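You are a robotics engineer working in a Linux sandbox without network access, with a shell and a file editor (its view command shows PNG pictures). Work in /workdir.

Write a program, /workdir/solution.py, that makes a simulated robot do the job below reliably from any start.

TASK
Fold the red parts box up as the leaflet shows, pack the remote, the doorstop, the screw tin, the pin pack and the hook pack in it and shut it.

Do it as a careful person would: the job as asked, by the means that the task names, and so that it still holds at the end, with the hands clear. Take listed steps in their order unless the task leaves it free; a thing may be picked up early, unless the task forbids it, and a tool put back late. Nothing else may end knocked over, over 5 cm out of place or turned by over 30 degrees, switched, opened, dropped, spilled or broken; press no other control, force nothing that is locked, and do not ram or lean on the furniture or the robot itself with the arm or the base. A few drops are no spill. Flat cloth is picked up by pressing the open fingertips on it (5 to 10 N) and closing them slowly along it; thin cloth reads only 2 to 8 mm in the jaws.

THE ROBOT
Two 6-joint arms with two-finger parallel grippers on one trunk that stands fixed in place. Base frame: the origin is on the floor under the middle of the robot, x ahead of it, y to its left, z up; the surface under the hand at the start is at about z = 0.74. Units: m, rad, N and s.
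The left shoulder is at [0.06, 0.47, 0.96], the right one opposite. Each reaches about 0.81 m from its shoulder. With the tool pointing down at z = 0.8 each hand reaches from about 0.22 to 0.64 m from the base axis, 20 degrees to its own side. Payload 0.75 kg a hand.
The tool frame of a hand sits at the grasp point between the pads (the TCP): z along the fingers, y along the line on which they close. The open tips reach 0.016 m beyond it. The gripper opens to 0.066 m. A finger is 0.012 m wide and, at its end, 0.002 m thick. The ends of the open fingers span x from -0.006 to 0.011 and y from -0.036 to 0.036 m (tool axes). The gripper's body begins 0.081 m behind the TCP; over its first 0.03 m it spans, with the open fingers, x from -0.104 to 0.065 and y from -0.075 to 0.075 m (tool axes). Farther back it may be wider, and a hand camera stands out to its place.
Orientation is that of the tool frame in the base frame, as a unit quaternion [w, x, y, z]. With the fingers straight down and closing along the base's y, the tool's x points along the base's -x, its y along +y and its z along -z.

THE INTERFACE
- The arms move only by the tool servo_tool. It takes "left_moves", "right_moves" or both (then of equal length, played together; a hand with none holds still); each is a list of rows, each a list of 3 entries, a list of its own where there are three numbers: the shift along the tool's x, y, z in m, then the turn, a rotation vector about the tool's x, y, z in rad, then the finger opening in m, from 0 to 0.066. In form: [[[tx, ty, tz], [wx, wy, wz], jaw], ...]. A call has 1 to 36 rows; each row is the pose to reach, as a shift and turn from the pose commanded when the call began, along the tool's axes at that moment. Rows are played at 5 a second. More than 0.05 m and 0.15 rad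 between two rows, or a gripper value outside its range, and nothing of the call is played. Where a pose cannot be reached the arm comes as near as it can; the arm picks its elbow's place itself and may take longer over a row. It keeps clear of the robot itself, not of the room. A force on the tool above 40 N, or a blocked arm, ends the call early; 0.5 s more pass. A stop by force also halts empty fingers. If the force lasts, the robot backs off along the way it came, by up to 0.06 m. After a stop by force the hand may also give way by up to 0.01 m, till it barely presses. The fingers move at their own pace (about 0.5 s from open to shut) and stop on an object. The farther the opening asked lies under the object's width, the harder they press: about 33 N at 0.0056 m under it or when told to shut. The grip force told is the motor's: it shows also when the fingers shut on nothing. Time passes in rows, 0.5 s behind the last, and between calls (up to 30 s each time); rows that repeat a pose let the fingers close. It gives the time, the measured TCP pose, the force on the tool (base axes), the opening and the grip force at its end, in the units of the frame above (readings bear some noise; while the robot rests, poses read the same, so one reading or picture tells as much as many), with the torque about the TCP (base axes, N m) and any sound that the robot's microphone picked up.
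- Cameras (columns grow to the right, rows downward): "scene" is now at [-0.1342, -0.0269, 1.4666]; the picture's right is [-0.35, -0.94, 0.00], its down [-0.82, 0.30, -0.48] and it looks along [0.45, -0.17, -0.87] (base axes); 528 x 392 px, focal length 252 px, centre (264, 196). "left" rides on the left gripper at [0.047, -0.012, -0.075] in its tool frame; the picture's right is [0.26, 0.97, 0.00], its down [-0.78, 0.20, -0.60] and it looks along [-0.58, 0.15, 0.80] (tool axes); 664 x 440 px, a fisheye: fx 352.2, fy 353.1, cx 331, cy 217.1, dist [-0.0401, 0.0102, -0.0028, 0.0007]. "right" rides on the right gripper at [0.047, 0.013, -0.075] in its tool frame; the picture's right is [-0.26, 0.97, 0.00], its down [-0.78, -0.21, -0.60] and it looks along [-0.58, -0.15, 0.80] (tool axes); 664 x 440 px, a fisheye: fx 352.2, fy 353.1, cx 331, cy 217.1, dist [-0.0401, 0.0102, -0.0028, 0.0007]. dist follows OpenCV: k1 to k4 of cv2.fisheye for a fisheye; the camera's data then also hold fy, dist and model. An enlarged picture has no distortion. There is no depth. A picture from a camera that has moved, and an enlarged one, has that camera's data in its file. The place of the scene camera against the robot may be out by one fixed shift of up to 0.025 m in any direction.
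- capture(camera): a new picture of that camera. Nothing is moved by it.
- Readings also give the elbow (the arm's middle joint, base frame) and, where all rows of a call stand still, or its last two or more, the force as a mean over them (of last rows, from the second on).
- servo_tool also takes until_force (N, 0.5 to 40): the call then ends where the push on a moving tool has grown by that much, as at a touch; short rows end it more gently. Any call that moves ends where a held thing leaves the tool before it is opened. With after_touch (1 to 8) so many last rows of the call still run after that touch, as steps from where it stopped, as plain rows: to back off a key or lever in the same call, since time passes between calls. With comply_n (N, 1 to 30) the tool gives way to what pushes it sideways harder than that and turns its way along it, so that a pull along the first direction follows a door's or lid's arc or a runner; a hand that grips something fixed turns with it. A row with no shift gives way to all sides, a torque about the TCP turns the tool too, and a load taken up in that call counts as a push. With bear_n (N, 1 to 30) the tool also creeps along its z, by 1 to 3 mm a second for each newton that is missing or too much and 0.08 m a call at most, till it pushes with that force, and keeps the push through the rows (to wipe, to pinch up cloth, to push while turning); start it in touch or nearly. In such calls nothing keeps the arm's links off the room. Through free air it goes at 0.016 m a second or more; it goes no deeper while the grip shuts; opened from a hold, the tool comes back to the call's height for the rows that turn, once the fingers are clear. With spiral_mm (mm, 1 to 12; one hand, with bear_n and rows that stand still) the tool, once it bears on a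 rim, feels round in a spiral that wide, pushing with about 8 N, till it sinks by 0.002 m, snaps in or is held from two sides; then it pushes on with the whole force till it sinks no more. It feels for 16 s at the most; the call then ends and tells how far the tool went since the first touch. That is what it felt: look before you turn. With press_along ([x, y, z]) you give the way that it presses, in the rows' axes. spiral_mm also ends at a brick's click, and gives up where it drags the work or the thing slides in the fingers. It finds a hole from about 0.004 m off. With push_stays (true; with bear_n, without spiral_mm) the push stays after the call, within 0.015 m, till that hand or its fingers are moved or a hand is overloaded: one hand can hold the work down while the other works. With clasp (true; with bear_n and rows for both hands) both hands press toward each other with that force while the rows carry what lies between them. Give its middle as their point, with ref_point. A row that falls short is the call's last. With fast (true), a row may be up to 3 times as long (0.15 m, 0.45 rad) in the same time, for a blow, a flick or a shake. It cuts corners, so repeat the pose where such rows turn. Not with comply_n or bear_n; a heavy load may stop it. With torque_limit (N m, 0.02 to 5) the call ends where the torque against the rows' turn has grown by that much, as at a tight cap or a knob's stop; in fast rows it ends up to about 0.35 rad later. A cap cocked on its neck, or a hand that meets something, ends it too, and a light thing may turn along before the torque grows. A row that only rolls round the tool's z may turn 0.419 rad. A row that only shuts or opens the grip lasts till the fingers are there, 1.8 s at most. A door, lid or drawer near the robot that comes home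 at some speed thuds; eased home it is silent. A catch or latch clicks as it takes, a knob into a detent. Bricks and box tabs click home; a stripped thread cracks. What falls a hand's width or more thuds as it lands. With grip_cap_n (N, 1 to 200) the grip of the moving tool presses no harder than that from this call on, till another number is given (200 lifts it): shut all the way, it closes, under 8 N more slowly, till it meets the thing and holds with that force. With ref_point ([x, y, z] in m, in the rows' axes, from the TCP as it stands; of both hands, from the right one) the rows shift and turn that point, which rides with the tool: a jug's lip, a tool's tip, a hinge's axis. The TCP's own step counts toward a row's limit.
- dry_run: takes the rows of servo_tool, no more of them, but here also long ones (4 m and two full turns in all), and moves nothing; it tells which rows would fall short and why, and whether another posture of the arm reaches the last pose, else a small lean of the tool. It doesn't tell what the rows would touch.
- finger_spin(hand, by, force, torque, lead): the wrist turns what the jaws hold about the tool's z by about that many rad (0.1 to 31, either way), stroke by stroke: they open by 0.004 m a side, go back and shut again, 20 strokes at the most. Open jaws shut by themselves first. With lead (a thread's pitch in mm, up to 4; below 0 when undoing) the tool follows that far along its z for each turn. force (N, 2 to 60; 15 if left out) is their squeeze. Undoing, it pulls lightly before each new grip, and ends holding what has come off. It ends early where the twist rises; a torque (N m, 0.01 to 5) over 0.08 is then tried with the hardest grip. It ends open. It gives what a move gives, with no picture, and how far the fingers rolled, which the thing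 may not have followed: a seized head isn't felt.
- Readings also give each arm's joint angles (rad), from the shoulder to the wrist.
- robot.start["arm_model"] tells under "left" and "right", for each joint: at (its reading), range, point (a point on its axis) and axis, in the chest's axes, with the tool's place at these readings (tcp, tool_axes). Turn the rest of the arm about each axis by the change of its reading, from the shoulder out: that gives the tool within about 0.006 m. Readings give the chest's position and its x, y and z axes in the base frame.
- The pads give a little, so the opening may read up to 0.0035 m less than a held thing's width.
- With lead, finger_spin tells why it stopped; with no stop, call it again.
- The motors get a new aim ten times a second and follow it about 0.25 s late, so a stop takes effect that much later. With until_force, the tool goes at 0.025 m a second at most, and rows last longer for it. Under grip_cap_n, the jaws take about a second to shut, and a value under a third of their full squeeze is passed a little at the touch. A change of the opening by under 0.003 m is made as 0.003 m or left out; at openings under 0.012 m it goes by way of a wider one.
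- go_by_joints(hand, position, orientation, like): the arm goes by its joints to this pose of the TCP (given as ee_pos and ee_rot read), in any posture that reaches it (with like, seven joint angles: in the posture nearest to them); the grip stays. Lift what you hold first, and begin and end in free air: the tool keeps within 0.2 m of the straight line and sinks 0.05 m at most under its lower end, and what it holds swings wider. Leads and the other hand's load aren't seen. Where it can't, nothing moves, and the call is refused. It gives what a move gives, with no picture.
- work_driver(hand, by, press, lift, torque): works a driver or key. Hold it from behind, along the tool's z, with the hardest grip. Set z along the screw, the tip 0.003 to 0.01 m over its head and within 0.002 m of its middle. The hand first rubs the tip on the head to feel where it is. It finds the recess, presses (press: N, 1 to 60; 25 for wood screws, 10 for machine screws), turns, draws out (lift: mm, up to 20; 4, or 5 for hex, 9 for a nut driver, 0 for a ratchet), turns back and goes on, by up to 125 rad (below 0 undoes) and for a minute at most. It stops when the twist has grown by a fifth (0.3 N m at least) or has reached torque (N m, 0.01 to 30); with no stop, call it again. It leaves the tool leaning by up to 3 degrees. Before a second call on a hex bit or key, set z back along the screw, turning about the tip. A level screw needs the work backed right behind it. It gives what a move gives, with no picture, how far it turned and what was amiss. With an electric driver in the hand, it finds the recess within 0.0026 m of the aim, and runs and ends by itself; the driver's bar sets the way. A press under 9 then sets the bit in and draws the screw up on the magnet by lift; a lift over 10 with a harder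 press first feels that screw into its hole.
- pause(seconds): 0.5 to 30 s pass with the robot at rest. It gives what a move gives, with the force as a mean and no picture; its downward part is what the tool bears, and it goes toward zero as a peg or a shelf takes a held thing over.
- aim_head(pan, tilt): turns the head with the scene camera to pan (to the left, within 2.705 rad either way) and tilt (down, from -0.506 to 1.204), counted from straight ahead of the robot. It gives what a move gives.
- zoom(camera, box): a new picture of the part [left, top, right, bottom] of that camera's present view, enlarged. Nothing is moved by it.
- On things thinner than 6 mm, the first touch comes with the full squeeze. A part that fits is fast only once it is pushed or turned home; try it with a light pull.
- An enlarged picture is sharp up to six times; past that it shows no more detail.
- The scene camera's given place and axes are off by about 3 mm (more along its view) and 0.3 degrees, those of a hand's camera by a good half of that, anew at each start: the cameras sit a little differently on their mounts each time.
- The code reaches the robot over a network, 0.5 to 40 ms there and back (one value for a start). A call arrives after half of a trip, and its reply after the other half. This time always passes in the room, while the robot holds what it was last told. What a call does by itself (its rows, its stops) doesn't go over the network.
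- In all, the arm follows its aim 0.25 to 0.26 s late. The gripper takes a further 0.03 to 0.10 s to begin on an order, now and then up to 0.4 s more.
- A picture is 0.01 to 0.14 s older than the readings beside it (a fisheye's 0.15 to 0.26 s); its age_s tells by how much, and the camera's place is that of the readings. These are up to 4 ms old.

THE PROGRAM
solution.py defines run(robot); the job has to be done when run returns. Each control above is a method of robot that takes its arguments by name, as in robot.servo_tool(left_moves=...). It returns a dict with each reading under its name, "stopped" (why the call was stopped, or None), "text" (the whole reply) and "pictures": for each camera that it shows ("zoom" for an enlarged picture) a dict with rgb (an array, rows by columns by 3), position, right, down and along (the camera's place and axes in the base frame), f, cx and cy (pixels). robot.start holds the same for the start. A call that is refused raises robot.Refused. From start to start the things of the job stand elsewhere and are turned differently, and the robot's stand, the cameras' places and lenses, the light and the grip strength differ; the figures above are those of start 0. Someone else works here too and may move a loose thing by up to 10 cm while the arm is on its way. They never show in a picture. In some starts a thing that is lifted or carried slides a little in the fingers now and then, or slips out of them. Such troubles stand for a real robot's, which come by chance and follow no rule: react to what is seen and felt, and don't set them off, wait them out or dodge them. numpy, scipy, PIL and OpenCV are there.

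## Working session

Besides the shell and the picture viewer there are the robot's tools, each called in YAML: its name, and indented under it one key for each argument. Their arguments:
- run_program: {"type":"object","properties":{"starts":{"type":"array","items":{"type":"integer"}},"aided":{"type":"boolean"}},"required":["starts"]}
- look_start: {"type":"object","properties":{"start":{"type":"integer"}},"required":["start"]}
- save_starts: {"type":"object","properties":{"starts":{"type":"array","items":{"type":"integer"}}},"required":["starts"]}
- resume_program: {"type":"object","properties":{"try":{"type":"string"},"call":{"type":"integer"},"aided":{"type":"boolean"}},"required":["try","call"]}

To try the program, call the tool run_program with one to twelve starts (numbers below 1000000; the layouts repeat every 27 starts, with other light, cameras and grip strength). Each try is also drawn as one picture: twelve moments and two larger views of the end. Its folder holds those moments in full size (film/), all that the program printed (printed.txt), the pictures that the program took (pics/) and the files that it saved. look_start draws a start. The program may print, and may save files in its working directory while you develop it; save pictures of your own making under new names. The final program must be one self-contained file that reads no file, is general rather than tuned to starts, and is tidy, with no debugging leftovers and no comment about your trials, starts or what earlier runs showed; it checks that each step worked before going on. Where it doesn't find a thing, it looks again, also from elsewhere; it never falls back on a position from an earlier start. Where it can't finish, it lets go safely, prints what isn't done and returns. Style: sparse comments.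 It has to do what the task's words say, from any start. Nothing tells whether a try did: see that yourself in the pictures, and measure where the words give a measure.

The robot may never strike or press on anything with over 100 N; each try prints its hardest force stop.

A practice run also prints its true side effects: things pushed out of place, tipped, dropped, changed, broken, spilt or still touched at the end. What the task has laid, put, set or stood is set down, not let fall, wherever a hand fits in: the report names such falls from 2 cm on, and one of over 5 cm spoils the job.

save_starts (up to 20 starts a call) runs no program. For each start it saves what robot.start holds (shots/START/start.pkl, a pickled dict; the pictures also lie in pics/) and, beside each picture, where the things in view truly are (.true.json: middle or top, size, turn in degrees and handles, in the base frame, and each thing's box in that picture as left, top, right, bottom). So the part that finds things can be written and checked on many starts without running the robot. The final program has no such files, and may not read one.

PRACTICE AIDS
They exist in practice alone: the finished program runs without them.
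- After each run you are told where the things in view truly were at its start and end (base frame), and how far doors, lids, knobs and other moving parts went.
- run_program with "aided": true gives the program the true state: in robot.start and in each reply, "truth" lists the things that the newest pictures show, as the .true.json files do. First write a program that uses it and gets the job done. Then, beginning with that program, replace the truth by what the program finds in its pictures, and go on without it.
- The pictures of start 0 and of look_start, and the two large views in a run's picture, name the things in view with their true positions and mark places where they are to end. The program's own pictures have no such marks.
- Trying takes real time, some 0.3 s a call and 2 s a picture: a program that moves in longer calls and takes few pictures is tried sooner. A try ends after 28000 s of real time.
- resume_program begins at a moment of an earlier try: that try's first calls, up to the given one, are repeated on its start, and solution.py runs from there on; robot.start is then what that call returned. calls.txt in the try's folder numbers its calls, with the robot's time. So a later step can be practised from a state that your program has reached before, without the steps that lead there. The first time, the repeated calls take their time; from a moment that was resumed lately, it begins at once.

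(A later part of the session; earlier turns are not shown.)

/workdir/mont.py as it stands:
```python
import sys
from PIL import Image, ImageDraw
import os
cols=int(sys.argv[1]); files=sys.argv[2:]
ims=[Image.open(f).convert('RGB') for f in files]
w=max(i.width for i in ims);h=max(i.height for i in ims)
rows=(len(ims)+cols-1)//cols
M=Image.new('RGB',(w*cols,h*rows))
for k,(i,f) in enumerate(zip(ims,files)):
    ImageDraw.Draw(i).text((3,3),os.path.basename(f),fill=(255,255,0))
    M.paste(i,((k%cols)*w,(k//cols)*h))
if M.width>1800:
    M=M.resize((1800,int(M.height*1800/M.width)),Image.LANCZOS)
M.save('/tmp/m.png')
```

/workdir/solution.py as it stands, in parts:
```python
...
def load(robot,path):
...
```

resume_program:
  try: "060_start4"
  call: 766
  aided: true

```text
start 4: the program ran to its end; ended at 1588 s after 225 calls; force stops 0; side effects: none; picture: runs/061_start4/film.png
truly, at the start (base frame, m): red parts box middle [0.404, -0.175, 0.741], turned 174.0 degrees; remote middle [0.368, 0.081, 0.749], turned 91.0 degrees; red parts box inside top [0.404, -0.177, 0.743], turned 174.0 degrees; doorstop middle [0.33, 0.168, 0.751], turned -145.0 degrees; screw tin middle [0.478, 0.163, 0.75], turned -118.0 degrees; pin pack middle [0.584, 0.048, 0.75], turned 72.0 degrees; hook pack middle [0.697, 0.181, 0.75], turned 92.0 degrees; red parts box right side middle [0.277, -0.162, 0.741], turned to 0.0 degrees (shut 90.0, open 0.0); red parts box right front ear middle [0.289, -0.045, 0.741], turned to -0.0 degrees (shut 90.0, open 0.0); red parts box front wall middle [0.416, -0.057, 0.741], turned to -0.0 degrees (shut 90.0, open 0.0); red parts box right back ear middle [0.265, -0.279, 0.741], turned to 0.0 degrees (shut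 90.0, open 0.0); red parts box back wall middle [0.393, -0.293, 0.741], turned to -0.0 degrees (shut 90.0, open 0.0); red parts box wall top middle [0.419, -0.027, 0.741], turned to -0.0 degrees (shut 90.0, open 0.0); red parts box inner wall middle [0.422, 0.002, 0.741], turned to -0.0 degrees (shut 90.0, open 0.0); red parts box left side middle [0.532, -0.188, 0.741], turned to 0.0 degrees (shut 90.0, open 0.0); red parts box left front ear middle [0.544, -0.071, 0.741], turned to -0.0 degrees (shut 90.0, open 0.0)
truly, at the end (base frame, m): red parts box middle [0.409, 0.184, 0.741], turned 170.0 degrees; remote middle [0.464, 0.164, 0.752], turned -9.0 degrees; red parts box inside top [0.409, 0.182, 0.743], turned 170.0 degrees; doorstop middle [0.413, 0.197, 0.754], turned 79.0 degrees; screw tin middle [0.403, 0.122, 0.753], turned 124.0 degrees; pin pack middle [0.363, 0.22, 0.753], turned -10.0 degrees; hook pack middle [0.347, 0.148, 0.753], turned -10.0 degrees; tension knob middle [0.33, 0.43, 0.752], turned 90.0 degrees; top hub middle [0.33, 0.34, 0.756], turned 90.0 degrees; worn brake middle [0.33, 0.525, 0.756], turned 90.0 degrees; red parts box wall top middle [0.425, 0.271, 0.795], turned to 78.6 degrees (shut 90.0, open 0.0); red parts box right side middle [0.309, 0.202, 0.768], turned to 88.9 degrees (shut 90.0, open 0.0); red parts box right lid wing middle [0.294, 0.091, 0.868], turned to 91.6 degrees (shut 90.0, open 0.0); red parts box front wall middle [0.425, 0.274, 0.768], turned to 89.6 degrees (shut 90.0, open 0.0); red parts box inner wall middle [0.424, 0.267, 0.77], turned to 100.4 degrees (shut 90.0, open 0.0); new brake middle [0.44, 0.34, 0.756], turned 90.0 degrees
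truly, parts that move: red parts box right side turns from 90 (shut) to 0 (open) degrees: 0 at the start, 0 to 88.9 on the way, 88.9 at the end; red parts box right front ear turns from 90 (shut) to 0 (open) degrees: -0 at the start, -0 to 89.9 on the way, 89.6 at the end; red parts box front wall turns from 90 (shut) to 0 (open) degrees: -0 at the start, -0 to 89.6 on the way, 89.6 at the end; red parts box right back ear turns from 90 (shut) to 0 (open) degrees: 0 at the start, 0 to 93.2 on the way, 90 at the end; red parts box back wall turns from 90 (shut) to 0 (open) degrees: -0 at the start, -0 to 79.5 on the way, 42.4 at the end; red parts box wall top turns from 90 (shut) to 0 (open) degrees: -0 at the start, -0 to 78.7 on the way, 78.6 at the end; red parts box inner wall turns from 90 (shut) to 0 (open) degrees: -0 at the start, -0 to 100.4 on the way, 100.4 at the end; red parts box left side turns from 90 (shut) to 0 (open) degrees: 0 at the start, 0 to 88.9 on the way, 88.9 at the end
| T [0.406, 0.14, 0.741] -8/0 back=46 far=89 fw=90 flap=58 lid=46 nw=92
   locate 0.82 [0.409 0.177] -8.8 back=45 lid=48 near=88 nbe=81 far=90 fbe=97 | T [0.412, 0.177, 0.741] -9/0 back=45 far=89 fw=90 flap=58 lid=47 near=89 nw=92
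on flap  t=1554 l tip [  2.   90.  105.3] off [-1.  -1.3 -0.1] rot [-0.1 -0.1 -0.1] F [1.3 0.2 4.7] w 0.0039 0.1
       [0.412, 0.177, 0.741] -9/0 back=43 lid=47
   tuck [68.  78.2  3.7] -14.6
         t=1556 l tip [-2.5 75.2 99.5] off [ -5.5 -11.5  -0.4] rot [-0.3 -0.1 -1.4] F [2.4 1.2 3. ] w 0.0039 0.1
         t=1556 r tip [ -11.5 -134.4   32.1] off [-11.5   3.1  -2.7] rot [0.1 0.5 0.8] F [ 0.1 -3.6  3. ] w 0.0501 0.5
       [0.409, 0.184, 0.741] -10/0 back=43 lid=46
   tuck [68.  94.1  0. ] -4.3
         t=1558 l tip [-0.9 77.7 95.5] off [-3.9 -3.  -0.4] rot [-0.2  0.2 -0.6] F [-2.9  0.9  3.9] w 0.0039 0.0
         t=1558 r tip [ -12.  -136.3   31.1] off [-12.    1.1  -3.7] rot [-0.4  0.8  1. ] F [-1.1 -2.4  2.4] w 0.0501 0.1
       [0.409, 0.184, 0.741] -10/0 back=42 lid=46
   tuck [ 68.  110.    0.6] -2.6
         t=1559 l tip [ 0.5 72.1 92.8] off [-2.5 -1.6 -0.9] rot [-0.1  0.1 -0.3] F [-2.   2.   3.9] w 0.0039 0.1
         t=1559 r tip [ -11.6 -136.7   30.7] off [-11.6   0.8  -4.1] rot [-0.5  0.8  0.8] F [-1.8 -2.9  1.9] w 0.0501 0.1
       [0.409, 0.184, 0.741] -10/0 back=42 lid=46
   tuck [ 68. 110.   0.] -2.6
         t=1561 l tip [ 0.3 72.2 92.3] off [-2.7 -1.6 -1.4] rot [-0.1  0.2 -0.3] F [-2.6  0.2  3.5] w 0.0039 0.2
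         t=1561 r tip [ -11.5 -136.7   30.7] off [-11.5   0.8  -4.1] rot [-0.5  0.8  0.8] F [-5.2 -5.6  3.9] w 0.0501 0.2
       [0.409, 0.184, 0.741] -10/0 back=42 lid=46
   tuck [ 68. 110.   0.] -2.9
         t=1562 l tip [ 1.2 72.1 91.6] off [-1.8 -1.6 -2.1] rot [-0.   0.1 -0. ] F [1.9 0.1 2.1] w 0.0039 0.0
         t=1562 r tip [ -11.1 -136.4   30.7] off [-11.1   1.1  -4.2] rot [-0.5  0.7  0.8] F [-4.1 -5.   3. ] w 0.0501 0.1
       [0.409, 0.184, 0.741] -10/0 back=42 lid=46
down     t=1565 l tip [ 4.4 77.8 62.6] off [ 1.4 -0.3  1.1] rot [ 0.1 -0.5  0.1] F [-7.7  1.7  4.3] w 0.0039 0.2
       [0.409, 0.184, 0.741] -10/0 back=42 lid=46
       [0.409, 0.184, 0.741] -10/0 back=42 lid=46
home     t=1573 l tip [-6.7 53.2 42.1] off [ -9.7   3.2 -13.9] rot [ 1.3  1.  -0.8] F [-0.2  0.   3.2] w 0.0039 0.0
       [0.409, 0.184, 0.741] -10/0 back=42 lid=46
   locate 0.82 [0.406 0.185] -10.5 back=42 lid=46 near=88 nbe=83 far=89 fbe=100 | T [0.409, 0.184, 0.741] -10/0 near=89 nw=92
GIVEN UP the lid is not shut
```

```bash
cd /workdir; cut -c1-200 runs/061_start4/printed.txt | head -52; grep -n "" runs/061_start4/trace.txt | sed -n 14,45p | cut -c1-220
```

```text
STEP the back wall is not up 0 t=1230
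   locate 0.94 [ 0.393 -0.177] -0.4 near=88 nbe=91 far=89 fbe=90 | T [0.398, -0.176, 0.741] 0/0 far=89 near=89
   locate 0.98 [ 0.393 -0.177] 0.0 back=31 near=87 nbe=92 far=89 fbe=90 | T [0.397, -0.175, 0.741] 0/0 fw=90 flap=62 lid=-1 near=88
pushed   t=1276 r tip [ 11.1 -35.8 174.7] off [ 1.1 -2.3 -0.7] rot [-0.1  0.2 -0.1] F [-7.  -3.8  1.3] w 0.0501 0.2
       [0.397, -0.175, 0.741] 0/0 fw=90 flap=58 lid=26 near=88 nw=92
   locate 0.93 [ 0.393 -0.176] 0.0 back=43 lid=6 near=87 nbe=92 far=89 fbe=90 | T [0.397, -0.175, 0.741] 0/0 back=40 far=89 fw=90 flap=58 lid=10 near=88 nw=92
STEP the lid is not over 0 t=1291
pushed   t=1302 r tip [11.  28.2 72.3] off [1.  0.  1.8] rot [ 0.3  0.1 -0.1] F [-7.9 -6.1  4.4] w 0.0504 0.8
       [0.397, -0.175, 0.741] 0/0 far=89 fw=90 flap=58 lid=82 nw=92
   locate 0.7 [ 0.393 -0.176] -0.2 back=80 lid=86 near=88 nbe=92 far=90 fbe=89 | T [0.397, -0.175, 0.741] 0/0 back=61 far=89 fw=90 flap=58 lid=55 nw=92
   locate 0.76 [ 0.393 -0.176] 0.3 back=77 lid=34 near=87 nbe=92 far=90 fbe=90 | T [0.397, -0.175, 0.741] 0/0 back=61 far=89 fw=90 flap=58 lid=55 nw=92
STEP the lid is not over 1 t=1311
pushed   t=1319 r tip [16.3 27.7 77. ] off [ 6.3 -0.4  6.5] rot [ 0.6 -0.8 -0.7] F [-6.5 -6.7  8.4] w 0.0498 0.1
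       [0.408, -0.044, 0.741] -1/0 back=65 far=89 fw=90 flap=58 lid=58 near=89 nw=92
   locate 0.67 [ 0.404 -0.075] -0.8 back=84 lid=17 near=87 nbe=92 far=90 fbe=95 | T [0.408, -0.044, 0.741] -1/0 back=51 far=89 fw=90 flap=58 lid=48 near=89 nw=92
   locate 0.97 [ 0.405 -0.043] -1.0 back=50 lid=49 near=87 nbe=89 far=91 fbe=89 | T [0.408, -0.044, 0.741] -1/0 back=51 far=89 fw=90 flap=58 lid=48 near=89 nw=92
CHECKPOINT over call 808
STEP the lid is not shut 0 t=1327
   locate 0.97 [ 0.404 -0.043] -1.0 back=48 lid=51 near=87 nbe=86 far=90 fbe=88 | T [0.408, -0.044, 0.741] -1/0 back=51 far=89 fw=90 flap=58 lid=48 nw=92
   locate 0.88 [ 0.407 -0.006] -1.3 back=44 lid=49 near=87 nbe=87 far=90 fbe=88 | T [0.41, -0.006, 0.741] -1/0 back=47 far=89 fw=90 flap=58 lid=47 near=89 nw=92
on flap  t=1346 l tip [  1.3  90.6 106.1] off [-1.7 -0.8  0.7] rot [ 0.  -0.1 -0.3] F [ 1.2 -1.3  4.3] w 0.0039 0.1
       [0.41, -0.006, 0.741] -1/0 back=46 lid=47
   tuck [68.  78.2  3.7] -15.5
         t=1347 l tip [ -6.3  77.4 101. ] off [-9.3 -9.2  1.1] rot [-0.1  0.1 -1.5] F [-6.4  6.4  3. ] w 0.0039 0.1
         t=1347 r tip [  -9.7 -131.6   34.1] off [-8.9  6.3 -0.8] rot [0.3 0.6 0.9] F [-2.7 -4.2  2.7] w 0.0504 0.3
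       [0.408, 0.001, 0.741] -2/0 back=46 lid=46
   tuck [68.  94.1  0. ] -5.9
         t=1349 l tip [ 0.7 77.8 97.4] off [-2.3 -2.9  1.5] rot [-0.3 -0.2 -0.6] F [-6.7  4.4  3.8] w 0.0039 0.1
         t=1349 r tip [  -8.3 -134.8   33.8] off [-7.6  3.1 -1. ] rot [0.2 0.7 1. ] F [-4.7 -2.3  2.1] w 0.0501 0.1
       [0.408, 0.001, 0.741] -2/0 back=46 lid=46
   tuck [ 68. 110.   0.] -3.5
         t=1350 l tip [ 2.9 73.4 94.7] off [-0.1 -0.3  1. ] rot [-0.2  0.4  0.1] F [-7.2  5.   3.7] w 0.0039 0.0
         t=1350 r tip [  -8.2 -134.8   33.9] off [-7.5  3.2 -1. ] rot [0.2 0.6 1. ] F [-5.2 -1.8  1.5] w 0.0501 0.1
       [0.408, 0.001, 0.741] -2/0 back=46 lid=46
   tuck [ 68. 110.   0.] -4.5
         t=1352 l tip [ 3.6 73.2 95. ] off [ 0.6 -0.5  1.3] rot [-0.2  0.4  0.1] F [-6.1  4.6  3.5] w 0.0039 0.1
         t=1352 r tip [  -7.9 -133.8   34.4] off [-7.2  4.1 -0.5] rot [0.4 0.6 1. ] F [-0.3  0.4  1.4] w 0.0501 0.1
       [0.408, 0.001, 0.741] -2/0 back=46 lid=46
   tuck [ 68. 110.   0.] -4.7
         t=1354 l tip [ 3.7 73.1 94.9] off [ 0.7 -0.6  1.2] rot [-0.2  0.4  0.1] F [-4.1  3.3  1.3] w 0.0039 0.0
         t=1354 r tip [  -7.9 -133.7   34.4] off [-7.2  4.2 -0.4] rot [0.5 0.7 0.9] F [ 1.8 -0.7  1.4] w 0.0501 0.2
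       [0.408, 0.001, 0.741] -2/0 back=46 lid=46
down     t=1356 l tip [-0.3 78.3 60.3] off [-3.3  0.2 -1.2] rot [ 0.5  0.6 -0.3] F [-7.2  4.3  4.2] w 0.0039 0.1
       [0.408, 0.001, 0.741] -2/0 back=46 lid=46
       [0.408, 0.001, 0.741] -2/0 back=46 lid=46
home     t=1364 l tip [-5.7 56.9 39. ] off [ -8.7   6.9 -17. ] rot [ 1.9  1.  -1.1] F [-2.2  1.5  7.3] w 0.0031 0.0
       [0.408, 0.001, 0.741] -2/0 back=46 lid=46
   locate 0.89 [0.405 0.001] -1.8 back=42 lid=50 near=87 nbe=87 far=90 fbe=88 | T [0.408, 0.001, 0.741] -2/0 
STEP the lid is not shut 1 t=1380
   locate 0.87 [0.404 0.001] -1.8 back=43 lid=48 near=87 nbe=87 far=90 fbe=88 | T [0.408, 0.001, 0.741] -2/0 back=46 far=89 fw=90 flap=58 lid=46 nw=92
   locate 0.94 [0.406 0.04 ] -2.7 back=43 lid=50 near=87 nbe=83 far=90 fbe=88 | T [0.409, 0.04, 0.741] -3/0 back=46 far=89 fw=90 flap=58 lid=47 near=89 nw=92
on flap  t=1398 l tip [  1.6  90.1 106.4] off [-1.4 -1.3  1. ] rot [ 0.   0.  -0.2] F [ 1.1 -0.5  4.5] w 0.0039 0.0
14:785 t=1284 servo r n=15 p=[ 406. -387.  920.] z=[ 0.03  0.76 -0.65] w=0.0501 0.1 F=[-7.7, 2.6, 0.9] | [0.397, -0.175, 0.741] 0/0 fw=90 flap=58 lid=13 near=88 nw=92
15:786 t=1286 servo r n=5 p=[ 408. -417.  977.] z=[ 0.03  0.76 -0.65] w=0.0501 0.1 F=[0.8, 0.3, -5.1] | [0.397, -0.175, 0.741] 0/0 fw=90 flap=58 lid=10 near=88
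16:787 t=1287 servo l n=5 p=[ 288. -132.  772.] z=[ 0.05 -0.37 -0.93] w=0.0252 0.1 F=[1.9, -1.6, -3.4] | [0.397, -0.175, 0.741] 0/0 fw=90 flap=58 lid=10 near=88
17:788 t=1289 servo l n=5 p=[ 291. -114.  877.] z=[ 0.06 -0.4  -0.91] w=0.0252 0.1 F=[1.1, -2.5, -6.5] | [0.397, -0.175, 0.741] 0/0 fw=90 flap=58 lid=10 near=88 nw=92
18:789 t=1291 go_by l n=0 p=[ 224.  420. 1080.] z=[ 0.03 -0.01 -1.  ] w=0.0252 0.0 F=[5.0, -2.0, 3.8] | [0.397, -0.175, 0.741] 0/0 back=40 far=89 fw=90 flap=58 lid=10 near=88 nw=92
19:791 t=1293 go_by r n=0 p=[ 408. -485.  943.] z=[ 0.03  0.76 -0.65] w=0.0501 0.1 F=[-8.1, 3.5, 0.5] | [0.397, -0.175, 0.741] 0/0 back=40 fw=90 flap=58 lid=10 nw=92
20:792 t=1295 servo r n=8 p=[ 408. -444.  874.] z=[ 0.03  0.76 -0.65] w=0.0501 0.0 F=[8.7, -4.4, -4.4] | [0.397, -0.175, 0.741] 0/0 back=40 far=89 fw=90 flap=58 lid=10 near=88 nw=92
21:793 t=1302 servo r n=34 p=[ 410. -156.  826.] z=[ 0.03  0.51 -0.86] w=0.0504 0.8 F=[-7.9, -6.1, 4.4] | [0.397, -0.175, 0.741] 0/0 far=89 fw=90 flap=58 lid=82 nw=92
22:796 t=1309 servo r n=7 p=[ 409. -193.  899.] z=[ 0.03  0.63 -0.78] w=0.0501 0.0 F=[7.9, 3.6, -3.9] | [0.397, -0.175, 0.741] 0/0 back=80 far=89 fw=90 flap=58 lid=57 nw=92
23:797 t=1311 servo r n=5 p=[ 410. -216.  961.] z=[ 0.03  0.63 -0.78] w=0.0501 0.0 F=[0.9, 1.3, -6.2] | [0.397, -0.175, 0.741] 0/0 back=61 far=89 fw=90 flap=58 lid=55 nw=92
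24:800 t=1313 go_by r n=0 p=[ 411. -310. 1015.] z=[ 0.03  0.7  -0.71] w=0.0501 0.0 F=[9.7, 0.8, -0.3] | [0.397, -0.175, 0.741] 0/0 back=50 far=89 fw=90 flap=58 lid=48 near=89 nw=92
25:801 t=1315 servo r n=8 p=[ 411. -270.  943.] z=[ 0.03  0.7  -0.71] w=0.0501 0.1 F=[-6.5, -1.3, 1.6] | [0.397, -0.175, 0.741] 0/0 back=56 far=89 fw=90 flap=58 lid=50 near=89 nw=92
26:802 t=1319 servo r n=13 p=[ 415. -157.  831.] z=[ 0.05  0.51 -0.86] w=0.0498 0.1 F=[-6.5, -6.7, 8.4] | [0.408, -0.044, 0.741] -1/0 back=65 far=89 fw=90 flap=58 lid=58 near=89 nw=92
27:805 t=1325 servo r n=8 p=[ 410. -198.  906.] z=[ 0.03  0.64 -0.77] w=0.0501 0.0 F=[8.7, 4.2, -3.6] | [0.408, -0.044, 0.741] -1/0 back=51 far=89 fw=90 flap=58 lid=48 near=89 nw=92
28:806 t=1327 servo r n=5 p=[ 409. -224.  968.] z=[ 0.02  0.64 -0.76] w=0.0501 0.1 F=[0.8, 0.8, -6.0] | [0.408, -0.044, 0.741] -1/0 back=51 far=89 fw=90 flap=58 lid=48 near=89 nw=92
29:809 t=1329 go_by r n=0 p=[ 408. -203.  868.] z=[ 0.04  0.57 -0.82] w=0.0501 0.0 F=[1.8, 0.3, 3.9] | [0.408, -0.044, 0.741] -1/0 back=51 far=89 fw=90 flap=58 lid=48 near=89 nw=92
30:810 t=1331 go_by l n=0 p=[414.  79. 990.] z=[ 0.01 -0.81 -0.58] w=0.0252 0.1 F=[-6.9, 5.9, 1.0] | [0.408, -0.044, 0.741] -1/0 back=51 far=89 fw=90 flap=58 lid=48 nw=92
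31:812 t=1335 servo r n=15 p=[ 412. -157.  788.] z=[ 0.04  0.57 -0.82] w=0.0501 0.0 F=[-7.0, -6.4, 6.3] | [0.411, -0.01, 0.741] -1/0 back=48 far=89 fw=90 flap=58 lid=48 near=89 nw=92
32:813 t=1336 servo r n=1 p=[ 412. -154.  788.] z=[ 0.05  0.57 -0.82] w=0.0501 0.0 F=[0.0, -2.1, 5.8] | [0.411, -0.008, 0.741] -1/0 back=49 far=89 fw=90 flap=58 lid=48 near=89 nw=92
33:814 t=1336 servo r n=1 p=[ 408. -155.  786.] z=[ 0.04  0.56 -0.83] w=0.0504 0.3 F=[1.9, 0.1, 2.3] | [0.41, -0.007, 0.741] -1/0 back=46 far=89 fw=90 flap=58 lid=47 near=89 nw=92
34:815 t=1337 servo r n=1 p=[ 408. -154.  786.] z=[ 0.04  0.57 -0.82] w=0.0501 0.8 F=[3.2, -0.3, 2.6] | [0.41, -0.006, 0.741] -1/0 back=47 far=89 fw=90 flap=58 lid=47 near=89 nw=92
35:817 t=1340 servo l n=6 p=[416.  76. 913.] z=[ 0.01 -0.81 -0.58] w=0.0059 0.0 F=[-0.3, 0.7, 3.2] | [0.41, -0.006, 0.741] -1/0 back=46 fw=90 lid=47 nw=92
36:818 t=1340 servo l n=1 p=[416.  76. 913.] z=[ 0.01 -0.81 -0.58] w=0.0039 0.1 F=[3.9, -2.4, -1.4] | [0.41, -0.006, 0.741] -1/0 back=46 fw=90 lid=47 nw=92
37:819 t=1341 servo l n=1 p=[414.  75. 916.] z=[ 0.01 -0.81 -0.58] w=0.0039 0.2 F=[6.4, -4.8, -6.5] | [0.41, -0.006, 0.741] -1/0 back=46 fw=90 lid=47 nw=92
38:820 t=1342 servo l n=1 p=[414.  75. 916.] z=[ 0.01 -0.81 -0.58] w=0.0039 0.0 F=[0.5, 0.8, -1.8] | [0.41, -0.006, 0.741] -1/0 back=46 fw=90 lid=47 nw=92
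39:821 t=1346 servo l n=16 p=[413. 100. 852.] z=[ 0.   -0.81 -0.59] w=0.0039 0.1 F=[1.2, -1.3, 4.3] | [0.41, -0.006, 0.741] -1/0 back=46 lid=47
40:823 t=1347 servo l n=5 p=[405.  87. 847.] z=[-0.02 -0.81 -0.59] w=0.0039 0.1 F=[-6.4, 6.4, 3.0] | [0.408, 0.001, 0.741] -2/0 back=46 lid=46
41:825 t=1349 servo l n=5 p=[412.  87. 843.] z=[-0.   -0.81 -0.58] w=0.0039 0.1 F=[-6.7, 4.4, 3.8] | [0.408, 0.001, 0.741] -2/0 back=46 lid=46
42:827 t=1350 servo l n=5 p=[414.  82. 840.] z=[ 0.   -0.81 -0.58] w=0.0039 0.0 F=[-7.2, 5.0, 3.7] | [0.408, 0.001, 0.741] -2/0 back=46 lid=46
43:829 t=1352 servo l n=5 p=[415.  82. 840.] z=[ 0.   -0.81 -0.58] w=0.0039 0.1 F=[-6.1, 4.6, 3.5] | [0.408, 0.001, 0.741] -2/0 back=46 lid=46
44:831 t=1354 servo l n=5 p=[415.  82. 840.] z=[ 0.   -0.81 -0.58] w=0.0039 0.0 F=[-4.1, 3.3, 1.3] | [0.408, 0.001, 0.741] -2/0 back=46 lid=46
45:833 t=1356 servo l n=9 p=[411.  88. 806.] z=[-0.01 -0.8  -0.6 ] w=0.0039 0.1 F=[-7.2, 4.3, 4.2] | [0.408, 0.001, 0.741] -2/0 back=46 lid=46
```

View /workdir/runs/061_start4/film.png

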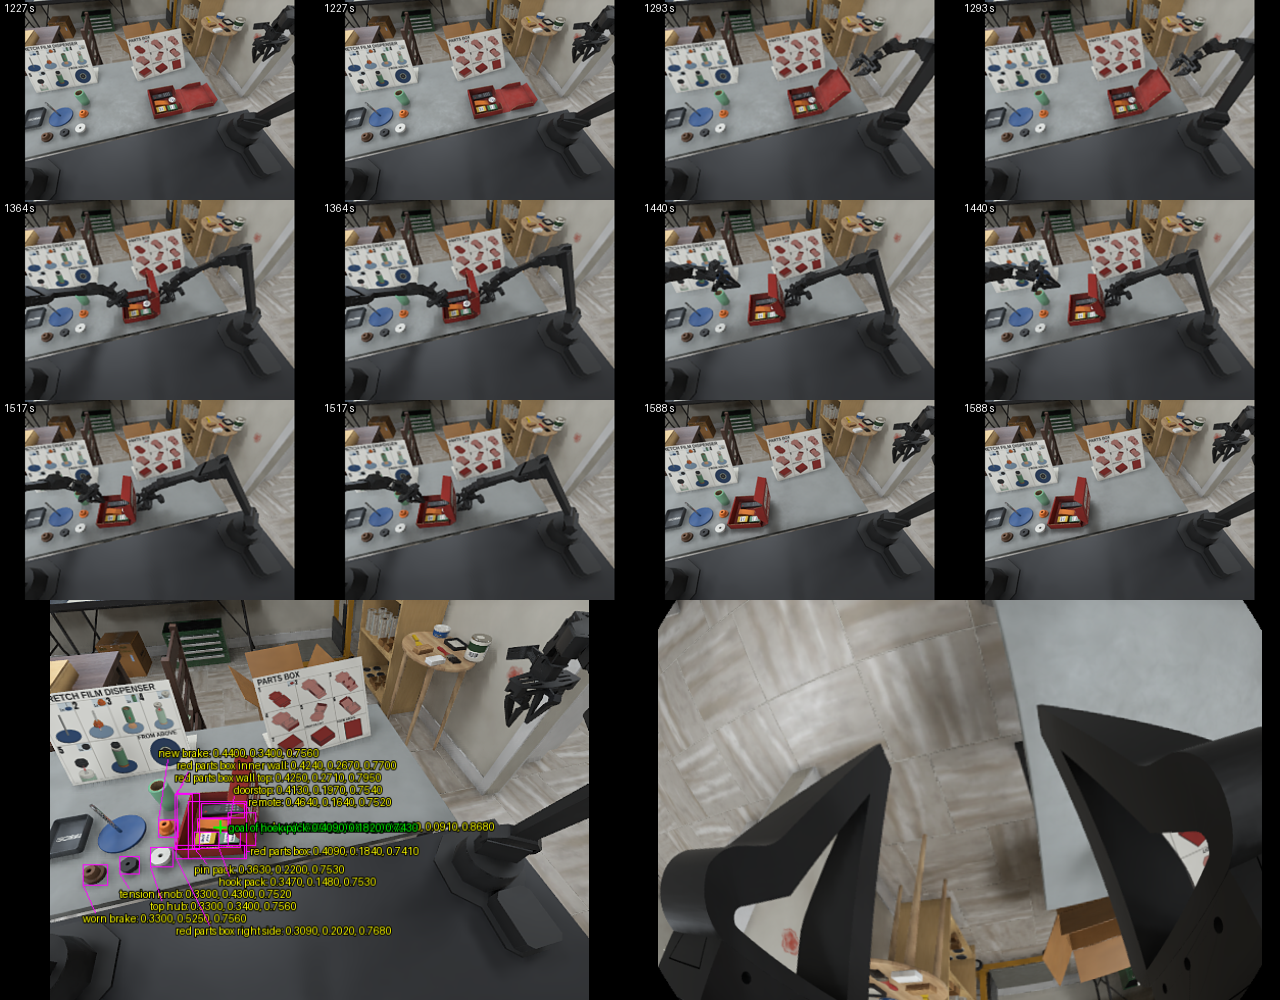

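```bash
cd /workdir; for r in 054 055 056; do echo == $r; cut -c1-210 runs/${r}_start4/printed.txt | tail -32; done; cat dev/e27.py
```

```text
== 054
[ 0.39  -0.167] 1.1 lid=-2 flap=103 near wing=92 far wing=83
CHECKPOINT raised call 556
rim      t=1029 l tip [-42.5  97.3  51.5] off [-2.5  4.3 -4.8] rot [ 0.8  0.5 -0.6] F [-2.8  5.8 18.9] w 0.03 0.0
(array([-0.0421,  0.1147,  2.084 ,  0.8828,  1.1523,  1.1087]), np.float64(0.6999087147202113)) [ 0.0142 -0.707  -0.7071]
(array([-0.0266,  0.1074,  2.0729,  0.8756,  1.1532, -2.0063]), np.float64(0.7117759591207912)) [-0.0142  0.707   0.7071]
(np.float64(80.0), 0) t=1037 r tip [ 393.  -294.9  935.8] off [ 0.2 -0.4 -0.6] rot [-0.1 -0.1 -0. ] F [ 1.  -1.4 -5.2] w 0.0501 0.1
   TRUTH box [0.395, -0.167, 0.741] yaw -179.0 tilt 0; wall top=72; front wall=90; inner wall=107; right side=91; lid=-1; lid flap=103; right lid wing=92; left lid wing=83; left side=89
(90, np.float64(6.0)) t=1038 r tip [ 391.8 -245.9  941.4] off [-0.  -0.6  1.7] rot [ 0.2 -0.3 -0. ] F [-8.2 -3.8  0.1] w 0.0501 0.1
   TRUTH box [0.395, -0.167, 0.741] yaw -179.0 tilt 0; wall top=72; front wall=90; inner wall=107; right side=91; left side=89; lid=-1; right lid wing=92; left back ear=89; right back ear=89
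(90, np.float64(18.0)) t=1040 r tip [ 391.  -216.3  933.5] off [-0.3 -0.7 -0.6] rot [-0.1  0.1 -0.1] F [-7.6 -3.7 -0.7] w 0.0501 0.0
   TRUTH box [0.395, -0.167, 0.741] yaw -179.0 tilt 0; wall top=72; front wall=90; inner wall=107; right side=91; left side=89; left back ear=89; right back ear=89; back wall=29; lid=-1
(90, np.float64(30.0)) t=1041 r tip [ 391.5 -189.   921.8] off [ 0.8 -1.3 -0.8] rot [-0.1 -0.1  0.2] F [-8.7 -5.1  0.2] w 0.0501 0.1
   TRUTH box [0.395, -0.167, 0.741] yaw -179.0 tilt 0; wall top=72; front wall=90; inner wall=107; right side=91; left side=89; left back ear=89; right back ear=89; back wall=29; lid=-1
(90, np.float64(42.0)) t=1043 r tip [ 391.1 -163.7  905.1] off [ 1.  -0.9 -0.4] rot [ 0.  -0.2 -0.2] F [-7.  -5.4 -0.2] w 0.0501 0.1
   TRUTH box [0.395, -0.167, 0.741] yaw -179.0 tilt 0; wall top=72; front wall=90; inner wall=107; right side=91; left side=89; left back ear=89; right back ear=89; back wall=29; lid=-1
(90, np.float64(54.0)) t=1044 r tip [ 389.8 -142.2  884.4] off [ 0.  -0.3  0.8] rot [ 0.  -0.4  0.1] F [-7.6 -6.3  0.5] w 0.0501 0.0
   TRUTH box [0.395, -0.167, 0.741] yaw -179.0 tilt 0; wall top=72; front wall=90; inner wall=107; right side=91; left side=89; left back ear=89; right back ear=89; back wall=29; lid=-1
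(90, np.float64(66.0)) t=1045 r tip [ 389.7 -126.6  858.2] off [ 0.2 -0.6  0.3] rot [ 0.1 -0.1  0.4] F [-8.5 -6.6  1. ] w 0.0501 0.1
   TRUTH box [0.395, -0.167, 0.741] yaw -179.0 tilt 0; wall top=72; front wall=90; inner wall=107; right side=91; left side=89; left back ear=89; right back ear=89; back wall=29; lid=-1
(90, np.float64(78.0)) t=1051 r tip [ 389.1 -116.4  830.3] off [-0.1 -0.6  0.9] rot [0.1 0.  0.1] F [-8.  -7.3  0.9] w 0.0501 0.0
   TRUTH box [0.396, -0.169, 0.741] yaw -179.0 tilt 0; wall top=72; inner wall=107; front wall=90; right front ear=90; right side=91; left side=89; left back ear=89; right back ear=89; back wall=29
(90, np.float64(90.0)) t=1052 r tip [ 390.7 -111.6  801.7] off [1.6 0.1 2.1] rot [ 0.  -0.4  0. ] F [1.6 0.9 3.4] w 0.0501 0.1
   TRUTH box [0.396, -0.169, 0.741] yaw -179.0 tilt 0; wall top=72; inner wall=107; front wall=90; right front ear=90; left side=89; right side=91; left back ear=89; right back ear=89; back wall=29
8        t=1054 r tip [ 385.2 -115.2  790.6] off [-4.  -3.5 -9. ] rot [-0.9  0.8  0.4] F [-1.  -0.9  3.2] w 0.0501 0.1
   TRUTH box [0.396, -0.169, 0.741] yaw -179.0 tilt 0; wall top=72; inner wall=107; front wall=90; right front ear=90; right side=91; left side=89; right back ear=89; left back ear=89; back wall=29
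16       t=1056 r tip [ 381.2 -119.7  781.7] off [ -8.   -8.  -17.9] rot [-2.   1.8  0.3] F [1.1 1.1 3.2] w 0.0501 0.1
   TRUTH box [0.396, -0.169, 0.741] yaw -179.0 tilt 0; wall top=72; inner wall=107; front wall=90; right front ear=90; right side=91; left side=89; right back ear=89; left back ear=89; back wall=29
   TRUTH box [0.396, -0.169, 0.741] yaw -179.0 tilt 0; wall top=72; inner wall=107; front wall=90; right front ear=90; right side=91; left side=89; right back ear=89; left back ear=89; back wall=29
   TRUTH box [0.396, -0.169, 0.741] yaw -179.0 tilt 0; wall top=72; inner wall=107; front wall=90; right front ear=90; right side=91; left side=89; right back ear=89; left back ear=89; back wall=29
   TRUTH box [0.396, -0.169, 0.741] yaw -179.0 tilt 0; wall top=72; inner wall=107; front wall=90; right front ear=90; right side=91; left side=89; left back ear=89; right back ear=89; back wall=29
   TRUTH box [0.396, -0.169, 0.741] yaw -179.0 tilt 0; lid flap=103; right lid wing=92; lid=-1; left lid wing=83
   TRUTH box [0.396, -0.169, 0.741] yaw -179.0 tilt 0; lid flap=103; right lid wing=92; lid=-1; left lid wing=83
== 055
hold tilt 22 0.13314484422867712
hold     t=990 l tip [-104.9   36.8   31.6] off [-2.7 -0.9  0.1] rot [-0.1  0.1 -0.5] F [ 4.5 -7.2 17.7] w 0.002 24.7
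(array([0.112 , 0.4094, 1.6872, 0.012 , 1.0163, 1.729 ]), np.float64(-0.14803867077415608)) [ 0.0026 -1.     -0.    ]
(array([ 0.1282,  0.4157,  1.6767,  0.0048,  1.0232, -1.3928]), np.float64(-0.12249422308420477)) [-0.0026  1.     -0.    ]
Traceback (most recent call last):
  File "solution.py", line 1163, in run
    raise_lid(rig,box);park(rig,R);withdraw(rig,L,.025);park(rig,L);true_box(rig,box,True);look(rig,box.B,(0,0,.06),.16);box.angle.update(angs(rig.last));print(astr(box))
    ~~~~~~~~~^^^^^^^^^
  File "solution.py", line 1007, in raise_lid
    way, q = easiest(arm, ways)
             ~~~~~~~^^^^^^^^^^^
  File "solution.py", line 764, in easiest
    raise Failed('a place is out of reach')
<run_path>.Failed: a place is out of reach
== 056
rim      t=1059 l tip [-40.2  89.1  58.4] off [-0.2  0.4 -0.2] rot [-0.   0.1 -0.1] F [-0.6  2.6 14.6] w 0.0308 0.1
(80, 22) t=1064 r tip [ 411.8 -242.7  932.1] off [ 0.6 -0.9 -0.7] rot [-0.3  0.   0.1] F [-8.5 -3.   1.1] w 0.0504 0.1
       [0.393, -0.165, 0.742] 2/0 fw=83 flap=102 lid=17 near=90
(88, 34) t=1065 r tip [ 411.3 -194.4  909. ] off [ 1.9 -2.1 -0.5] rot [-0.1  0.   0.1] F [-8.9 -5.   1.8] w 0.0504 0.2
       [0.393, -0.165, 0.742] 2/0 fw=83 flap=102 lid=30 near=90
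(90, np.float64(42.0)) t=1066 r tip [ 410.4 -175.4  893.7] off [ 1.7 -1.3  0.8] rot [-0.  -0.4 -0.1] F [-8.6 -5.7  3.1] w 0.0504 0.1
       [0.393, -0.165, 0.741] 2/0 fw=83 flap=102 lid=40 near=90
(90, np.float64(48.0)) t=1068 r tip [ 410.4 -166.9  882.7] off [ 1.9 -0.9  0.7] rot [ 0.  -0.1 -0. ] F [-9.  -5.   2.7] w 0.0504 0.2
       [0.393, -0.165, 0.741] 2/0 fw=85 flap=102 lid=46 near=90
(90, np.float64(54.0)) t=1068 r tip [ 410.  -159.5  871.6] off [ 1.8 -0.3  1.1] rot [ 0.2  0.1 -0.2] F [-8.4 -4.3  1.9] w 0.0504 0.0
       [0.393, -0.165, 0.741] 2/0 fw=86 flap=102 lid=52 nw=92
(90, np.float64(60.0)) t=1069 r tip [ 409.5 -154.1  859.8] off [ 1.5 -0.2  1.3] rot [-0.1 -0.1  0. ] F [-8.6 -5.9  2.4] w 0.0504 0.1
       [0.393, -0.165, 0.741] 2/0 fw=87 flap=102 lid=58 nw=92
(90, np.float64(66.0)) t=1070 r tip [ 409.4 -147.9  848.4] off [ 1.6 -0.2  1.1] rot [ 0.1  0.1 -0.3] F [-7.3 -5.6  3.8] w 0.0504 0.0
       [0.393, -0.165, 0.741] 2/0 fw=87 flap=102 lid=64 nw=92
(90, np.float64(72.0)) t=1076 r tip [ 409.3 -143.1  836.4] off [ 1.7 -0.5  0.9] rot [0.  0.1 0.2] F [-7.2 -5.4  3.3] w 0.0504 0.1
       [0.394, -0.164, 0.741] 2/0 far=89 fw=87 flap=102 lid=70 nw=92
(90, np.float64(78.0)) t=1077 r tip [ 409.1 -139.5  825. ] off [ 1.6 -0.7  1.8] rot [ 0.  -0.2 -0.1] F [-7.  -5.3  3.3] w 0.0504 0.2
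       [0.394, -0.164, 0.741] 2/0 far=89 fw=87 flap=102 lid=76 nw=92
(90, np.float64(84.0)) t=1078 r tip [ 409.2 -136.8  812.2] off [ 1.8 -0.4  1.7] rot [ 0.4 -0.2 -0. ] F [-6.8 -5.4  4.1] w 0.0504 0.3
       [0.394, -0.163, 0.741] 2/0 far=89 fw=88 flap=102 lid=83 nw=92
(90, np.float64(90.0)) t=1078 r tip [ 409.2 -135.4  799.8] off [ 1.8 -0.1  2.2] rot [ 0.3 -0.1 -0.2] F [-3.  -4.5  5.1] w 0.0504 0.0
       [0.394, -0.162, 0.741] 2/0 back=90 far=89 fw=88 flap=102 lid=88
6        t=1080 r tip [ 407.5 -136.1  793.9] off [ 0.1 -0.9 -3.7] rot [-0.   0.1 -0. ] F [-2.5 -1.1  3.3] w 0.0501 0.0
       [0.393, -0.163, 0.741] 2/0 back=90 far=89 fw=88 flap=102 lid=92
12       t=1081 r tip [ 406.8 -136.9  792.1] off [-0.5 -1.6 -5.5] rot [-0.5  0.2 -0. ] F [-0.3 -0.7  7.9] w 0.0501 0.1
       [0.393, -0.163, 0.741] 2/0 back=90 far=90 fw=88 flap=102 lid=92
       [0.392, -0.163, 0.741] 2/0 back=89 far=90 fw=88 flap=102 lid=89
       [0.392, -0.163, 0.741] 2/0 far=90 fw=88 flap=102 lid=87 nw=91
       [0.392, -0.163, 0.742] 2/0 far=90 fw=88 flap=102 lid=76 nw=91
       [0.392, -0.163, 0.742] 2/0 
       [0.392, -0.163, 0.742] 2/0 
def run(robot):
    rig,x=load(robot,'/workdir/runs/054_start4/ck_raised.pkl');L,R=rig.arms;box=Box(x['B']);box.angle=x['angle'];true_box(rig,box,True)
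    QUIET.extend(['near back ear','far back ear','near front ear','far front ear','front','top','inner'])
    box.angle['back']=29
    shut_lid(rig,box);park(rig,R)
    look(rig,box.B,(0,0,0.03),.15);rig.robot.pause(seconds=10);look(rig,box.B,(0,0,0.03),.15)
```

```bash
cd /workdir; d=runs/056_start4; tail -8 $d/trace.txt | cut -c1-200; python3 mont.py 3 $(ls $d/pics/*.png | sort -V | tail -n 6); grep -n "def shut_lid" -A45 $d/solution.py | head -70; ls shots/4/pics; python3 - <<'E'
import json
t=json.load(open('/workdir/shots/4/pics/000_scene.true.json'))
t=t if isinstance(t,list) else t.get('things',t)
for x in t:
    if 'box' in x['name']: print({k:v for k,v in x.items() if k not in('box',)})
E
```

```text
599 t=1078 servo r n=2 p=[ 416. -143.  813.] z=[ 0.01  0.51 -0.86] w=0.0504 0.0 F=[-3.0, -4.5, 5.1] | [0.394, -0.162, 0.741] 2/0 back=90 far=89 fw=88 flap=102 lid=88
601 t=1080 servo r n=4 p=[ 414. -144.  808.] z=[ 0.01  0.5  -0.87] w=0.0501 0.0 F=[-2.5, -1.1, 3.3] | [0.393, -0.163, 0.741] 2/0 back=90 far=89 fw=88 flap=102 lid=92
603 t=1081 servo r n=4 p=[ 413. -145.  806.] z=[ 0.01  0.5  -0.87] w=0.0501 0.1 F=[-0.3, -0.7, 7.9] | [0.393, -0.163, 0.741] 2/0 back=90 far=90 fw=88 flap=102 lid=92
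606 t=1091 servo r n=2 p=[ 413. -144.  815.] z=[ 0.01  0.5  -0.87] w=0.0504 0.5 F=[0.1, 0.6, -7.3] | [0.392, -0.163, 0.741] 2/0 back=89 far=90 fw=88 flap=102 lid=89
608 t=1092 servo r n=2 p=[ 413. -143.  825.] z=[ 0.01  0.5  -0.87] w=0.0504 0.0 F=[-0.5, -0.2, -7.2] | [0.392, -0.163, 0.741] 2/0 far=90 fw=88 flap=102 lid=87 nw=91
610 t=1093 servo r n=5 p=[ 414. -143.  850.] z=[ 0.01  0.5  -0.87] w=0.0504 0.0 F=[1.0, 0.0, -7.6] | [0.392, -0.163, 0.742] 2/0 far=90 fw=88 flap=102 lid=76 nw=91
612 t=1095 servo r n=5 p=[ 414. -141.  951.] z=[ 0.    0.5  -0.86] w=0.0504 0.1 F=[1.4, 0.9, -5.8] | [0.392, -0.163, 0.742] 2/0 far=90 fw=88 flap=102 lid=63 nw=91
613 t=1098 go_by r n=0 p=[ 305. -622. 1080.] z=[ 0.02 -0.01 -1.  ] w=0.0504 0.1 F=[7.5, -3.5, 1.8] | [0.392, -0.163, 0.742] 2/0 
1045:def shut_lid(rig, box):
1046-    arm, rest = rig.right, box.angle['back']
1047-    steps = [(a, 0) for a in np.linspace(rest, 90, 8)] + [(90, a) for a in np.linspace(8, 28, 3)]
1048-    way = [lid_push(box, *s, 1, -0.003) for s in steps]
1049-    start = lid_push(box, rest, 0, 1, -0.03)
1050-    hold_box(rig, box)
1051-    rig.travel(arm, pose(box.B[:3, :3] @ [0, -0.06, 0.08]) @ start, arm.posture([start] + way)[0])
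1052-    rig.move(arm, [(pose(box.B[:3, :3] @ [0, -0.04, 0]) @ start, 0.05), start], grip_cap_n=200)
1053-    rig.move(arm, way)
1054-    rig.read(rig.robot.pause(seconds=4))
1055-    look(rig, box.B, (0, -.0, .06), .16)
1056-    rig.move(arm, way[:2:-1])
1057-    look(rig, box.B, (0, -.0, .06), .16)
1058-    withdraw(rig, rig.left, 0.025)
1059-    true_box(rig, box)
1060-    save(rig, 'broken', B=box.B, angle=box.angle)
1061-    hold_rim(rig, box);show(rig, rig.left, 'rim', box.B)
1062-    steps = [(60, 10), (70, 15), (80, 22), (88, 34)] + [(90, a) for a in np.linspace(42, 90, 9)]
1063-    way = [lid_push(box, *s, 1, -0.003) for s in steps]
1064-    for k in range(len(way)):
1065-        rig.move(arm, way[k:k + 1], step=0.01)
1066-        if k > 1:
1067-            show(rig, arm, str(steps[k]));look(rig, box.B, (0, -.0, .06), .16)
1068-        if k == 8:
1069-            rig.move(rig.left, [rig.left.goal, rig.left.goal @ pose([0, 0, -0.1])])
1070-            park(rig, rig.left)
1071-    p = apply(way[-1], [0.003, 0, TIP])
1072-    for f in (6, 12):
1073-        rig.move(arm, [(way[-1], 0.05, pushing(way[-1], p, -f * EZ))] * 4)
1074-        show(rig, arm, str(f));look(rig, box.B, (0, -.0, .06), .16)
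1075-    rig.read(rig.robot.pause(seconds=8))
1076-    for h in (0.005, 0.015, 0.04):
1077-        rig.move(arm, [lifted(way[-1], h)], step=0.005)
1078-        look(rig, box.B, (0, -.0, .06), .16)
1079-    lift_off(rig, arm)
1080-
1081-
1082-import pickle, json, os
1083-np.set_printoptions(precision=4, suppress=True, linewidth=200)
1084-def show(rig,arm,tag='',B=None):
1085-    M=arm.where();G=arm.goal;p=apply(M,EZ*TIP);g=apply(G,EZ*TIP)
1086-    if B is not None: p=apply(inv(B),p);g=apply(inv(B),g)
1087-    s=[k+': '+str(v) for k,v in rig.reply.items() if 'sound' in k or 'heard' in k]
1088-    print(f"{tag:8s} t={rig.clock:.0f} {arm.name[0]} tip",np.round(p*1000,1),'off',np.round((p-g)*1000,1),'rot',np.round(np.degrees(logrot(M[:3,:3]@G[:3,:3].T)),1),'F',arm.force,'w',arm.width,arm.squeeze,*s)
1089-def truth(r,B=None):
1090-    o=[]
000_left.json
000_left.png
000_left.true.json
000_right.json
000_right.png
000_right.true.json
000_scene.json
000_scene.png
000_scene.true.json
{'name': 'red parts box', 'centre': [0.404, -0.175, 0.741], 'size': [0.203, 0.183, 0.003], 'yaw': 174.0, 'tilt': 0, 'foot_top_z': [0.74, 0.743]}
{'name': 'red parts box inside', 'top': [0.404, -0.177, 0.743], 'size': [0.176, 0.146], 'yaw': 174.0}
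{'name': 'red parts box right side', 'centre': [0.277, -0.162, 0.741], 'moves': 'turns', 'axis': [0.1, 0.99, 0.0], 'pivot': [0.303, -0.165, 0.741], 'now': 0.0, 'shut_open': [90.0, 0.0]}
{'name': 'red parts box right front ear', 'centre': [0.289, -0.045, 0.741], 'handles': [[0.295, -0.023, 0.741]], 'moves': 'turns', 'axis': [0.99, -0.1, 0.0], 'pivot': [0.285, -0.074, 0.741], 'now': -0.0, 'shut_open': [90.0, 0.0]}
{'name': 'red parts box front wall', 'centre': [0.416, -0.057, 0.741], 'moves': 'turns', 'axis': [0.99, -0.1, 0.0], 'pivot': [0.414, -0.084, 0.741], 'now': -0.0, 'shut_open': [90.0, 0.0]}
{'name': 'red parts box right back ear', 'centre': [0.265, -0.279, 0.741], 'handles': [[0.267, -0.302, 0.741]], 'moves': 'turns', 'axis': [-0.99, 0.1, 0.0], 'pivot': [0.268, -0.25, 0.741], 'now': 0.0, 'shut_open': [90.0, 0.0]}
{'name': 'red parts box back wall', 'centre': [0.393, -0.293, 0.741], 'moves': 'turns', 'axis': [-0.99, 0.1, 0.0], 'pivot': [0.395, -0.266, 0.741], 'now': -0.0, 'shut_open': [90.0, 0.0]}
{'name': 'red parts box wall top', 'centre': [0.419, -0.027, 0.741], 'moves': 'turns', 'axis': [0.99, -0.1, 0.0], 'pivot': [0.419, -0.031, 0.741], 'now': -0.0, 'shut_open': [90.0, 0.0]}
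{'name': 'red parts box inner wall', 'centre': [0.422, 0.002, 0.741], 'handles': [[0.424, 0.02, 0.741]], 'moves': 'turns', 'axis': [0.99, -0.1, 0.0], 'pivot': [0.42, -0.024, 0.741], 'now': -0.0, 'shut_open': [90.0, 0.0]}
{'name': 'red parts box left side', 'centre': [0.532, -0.188, 0.741], 'moves': 'turns', 'axis': [-0.1, -0.99, 0.0], 'pivot': [0.505, -0.185, 0.741], 'now': 0.0, 'shut_open': [90.0, 0.0]}
{'name': 'red parts box left front ear', 'centre': [0.544, -0.071, 0.741], 'handles': [[0.535, -0.047, 0.741]], 'moves': 'turns', 'axis': [0.99, -0.1, 0.0], 'pivot': [0.541, -0.1, 0.741], 'now': -0.0, 'shut_open': [90.0, 0.0]}
```

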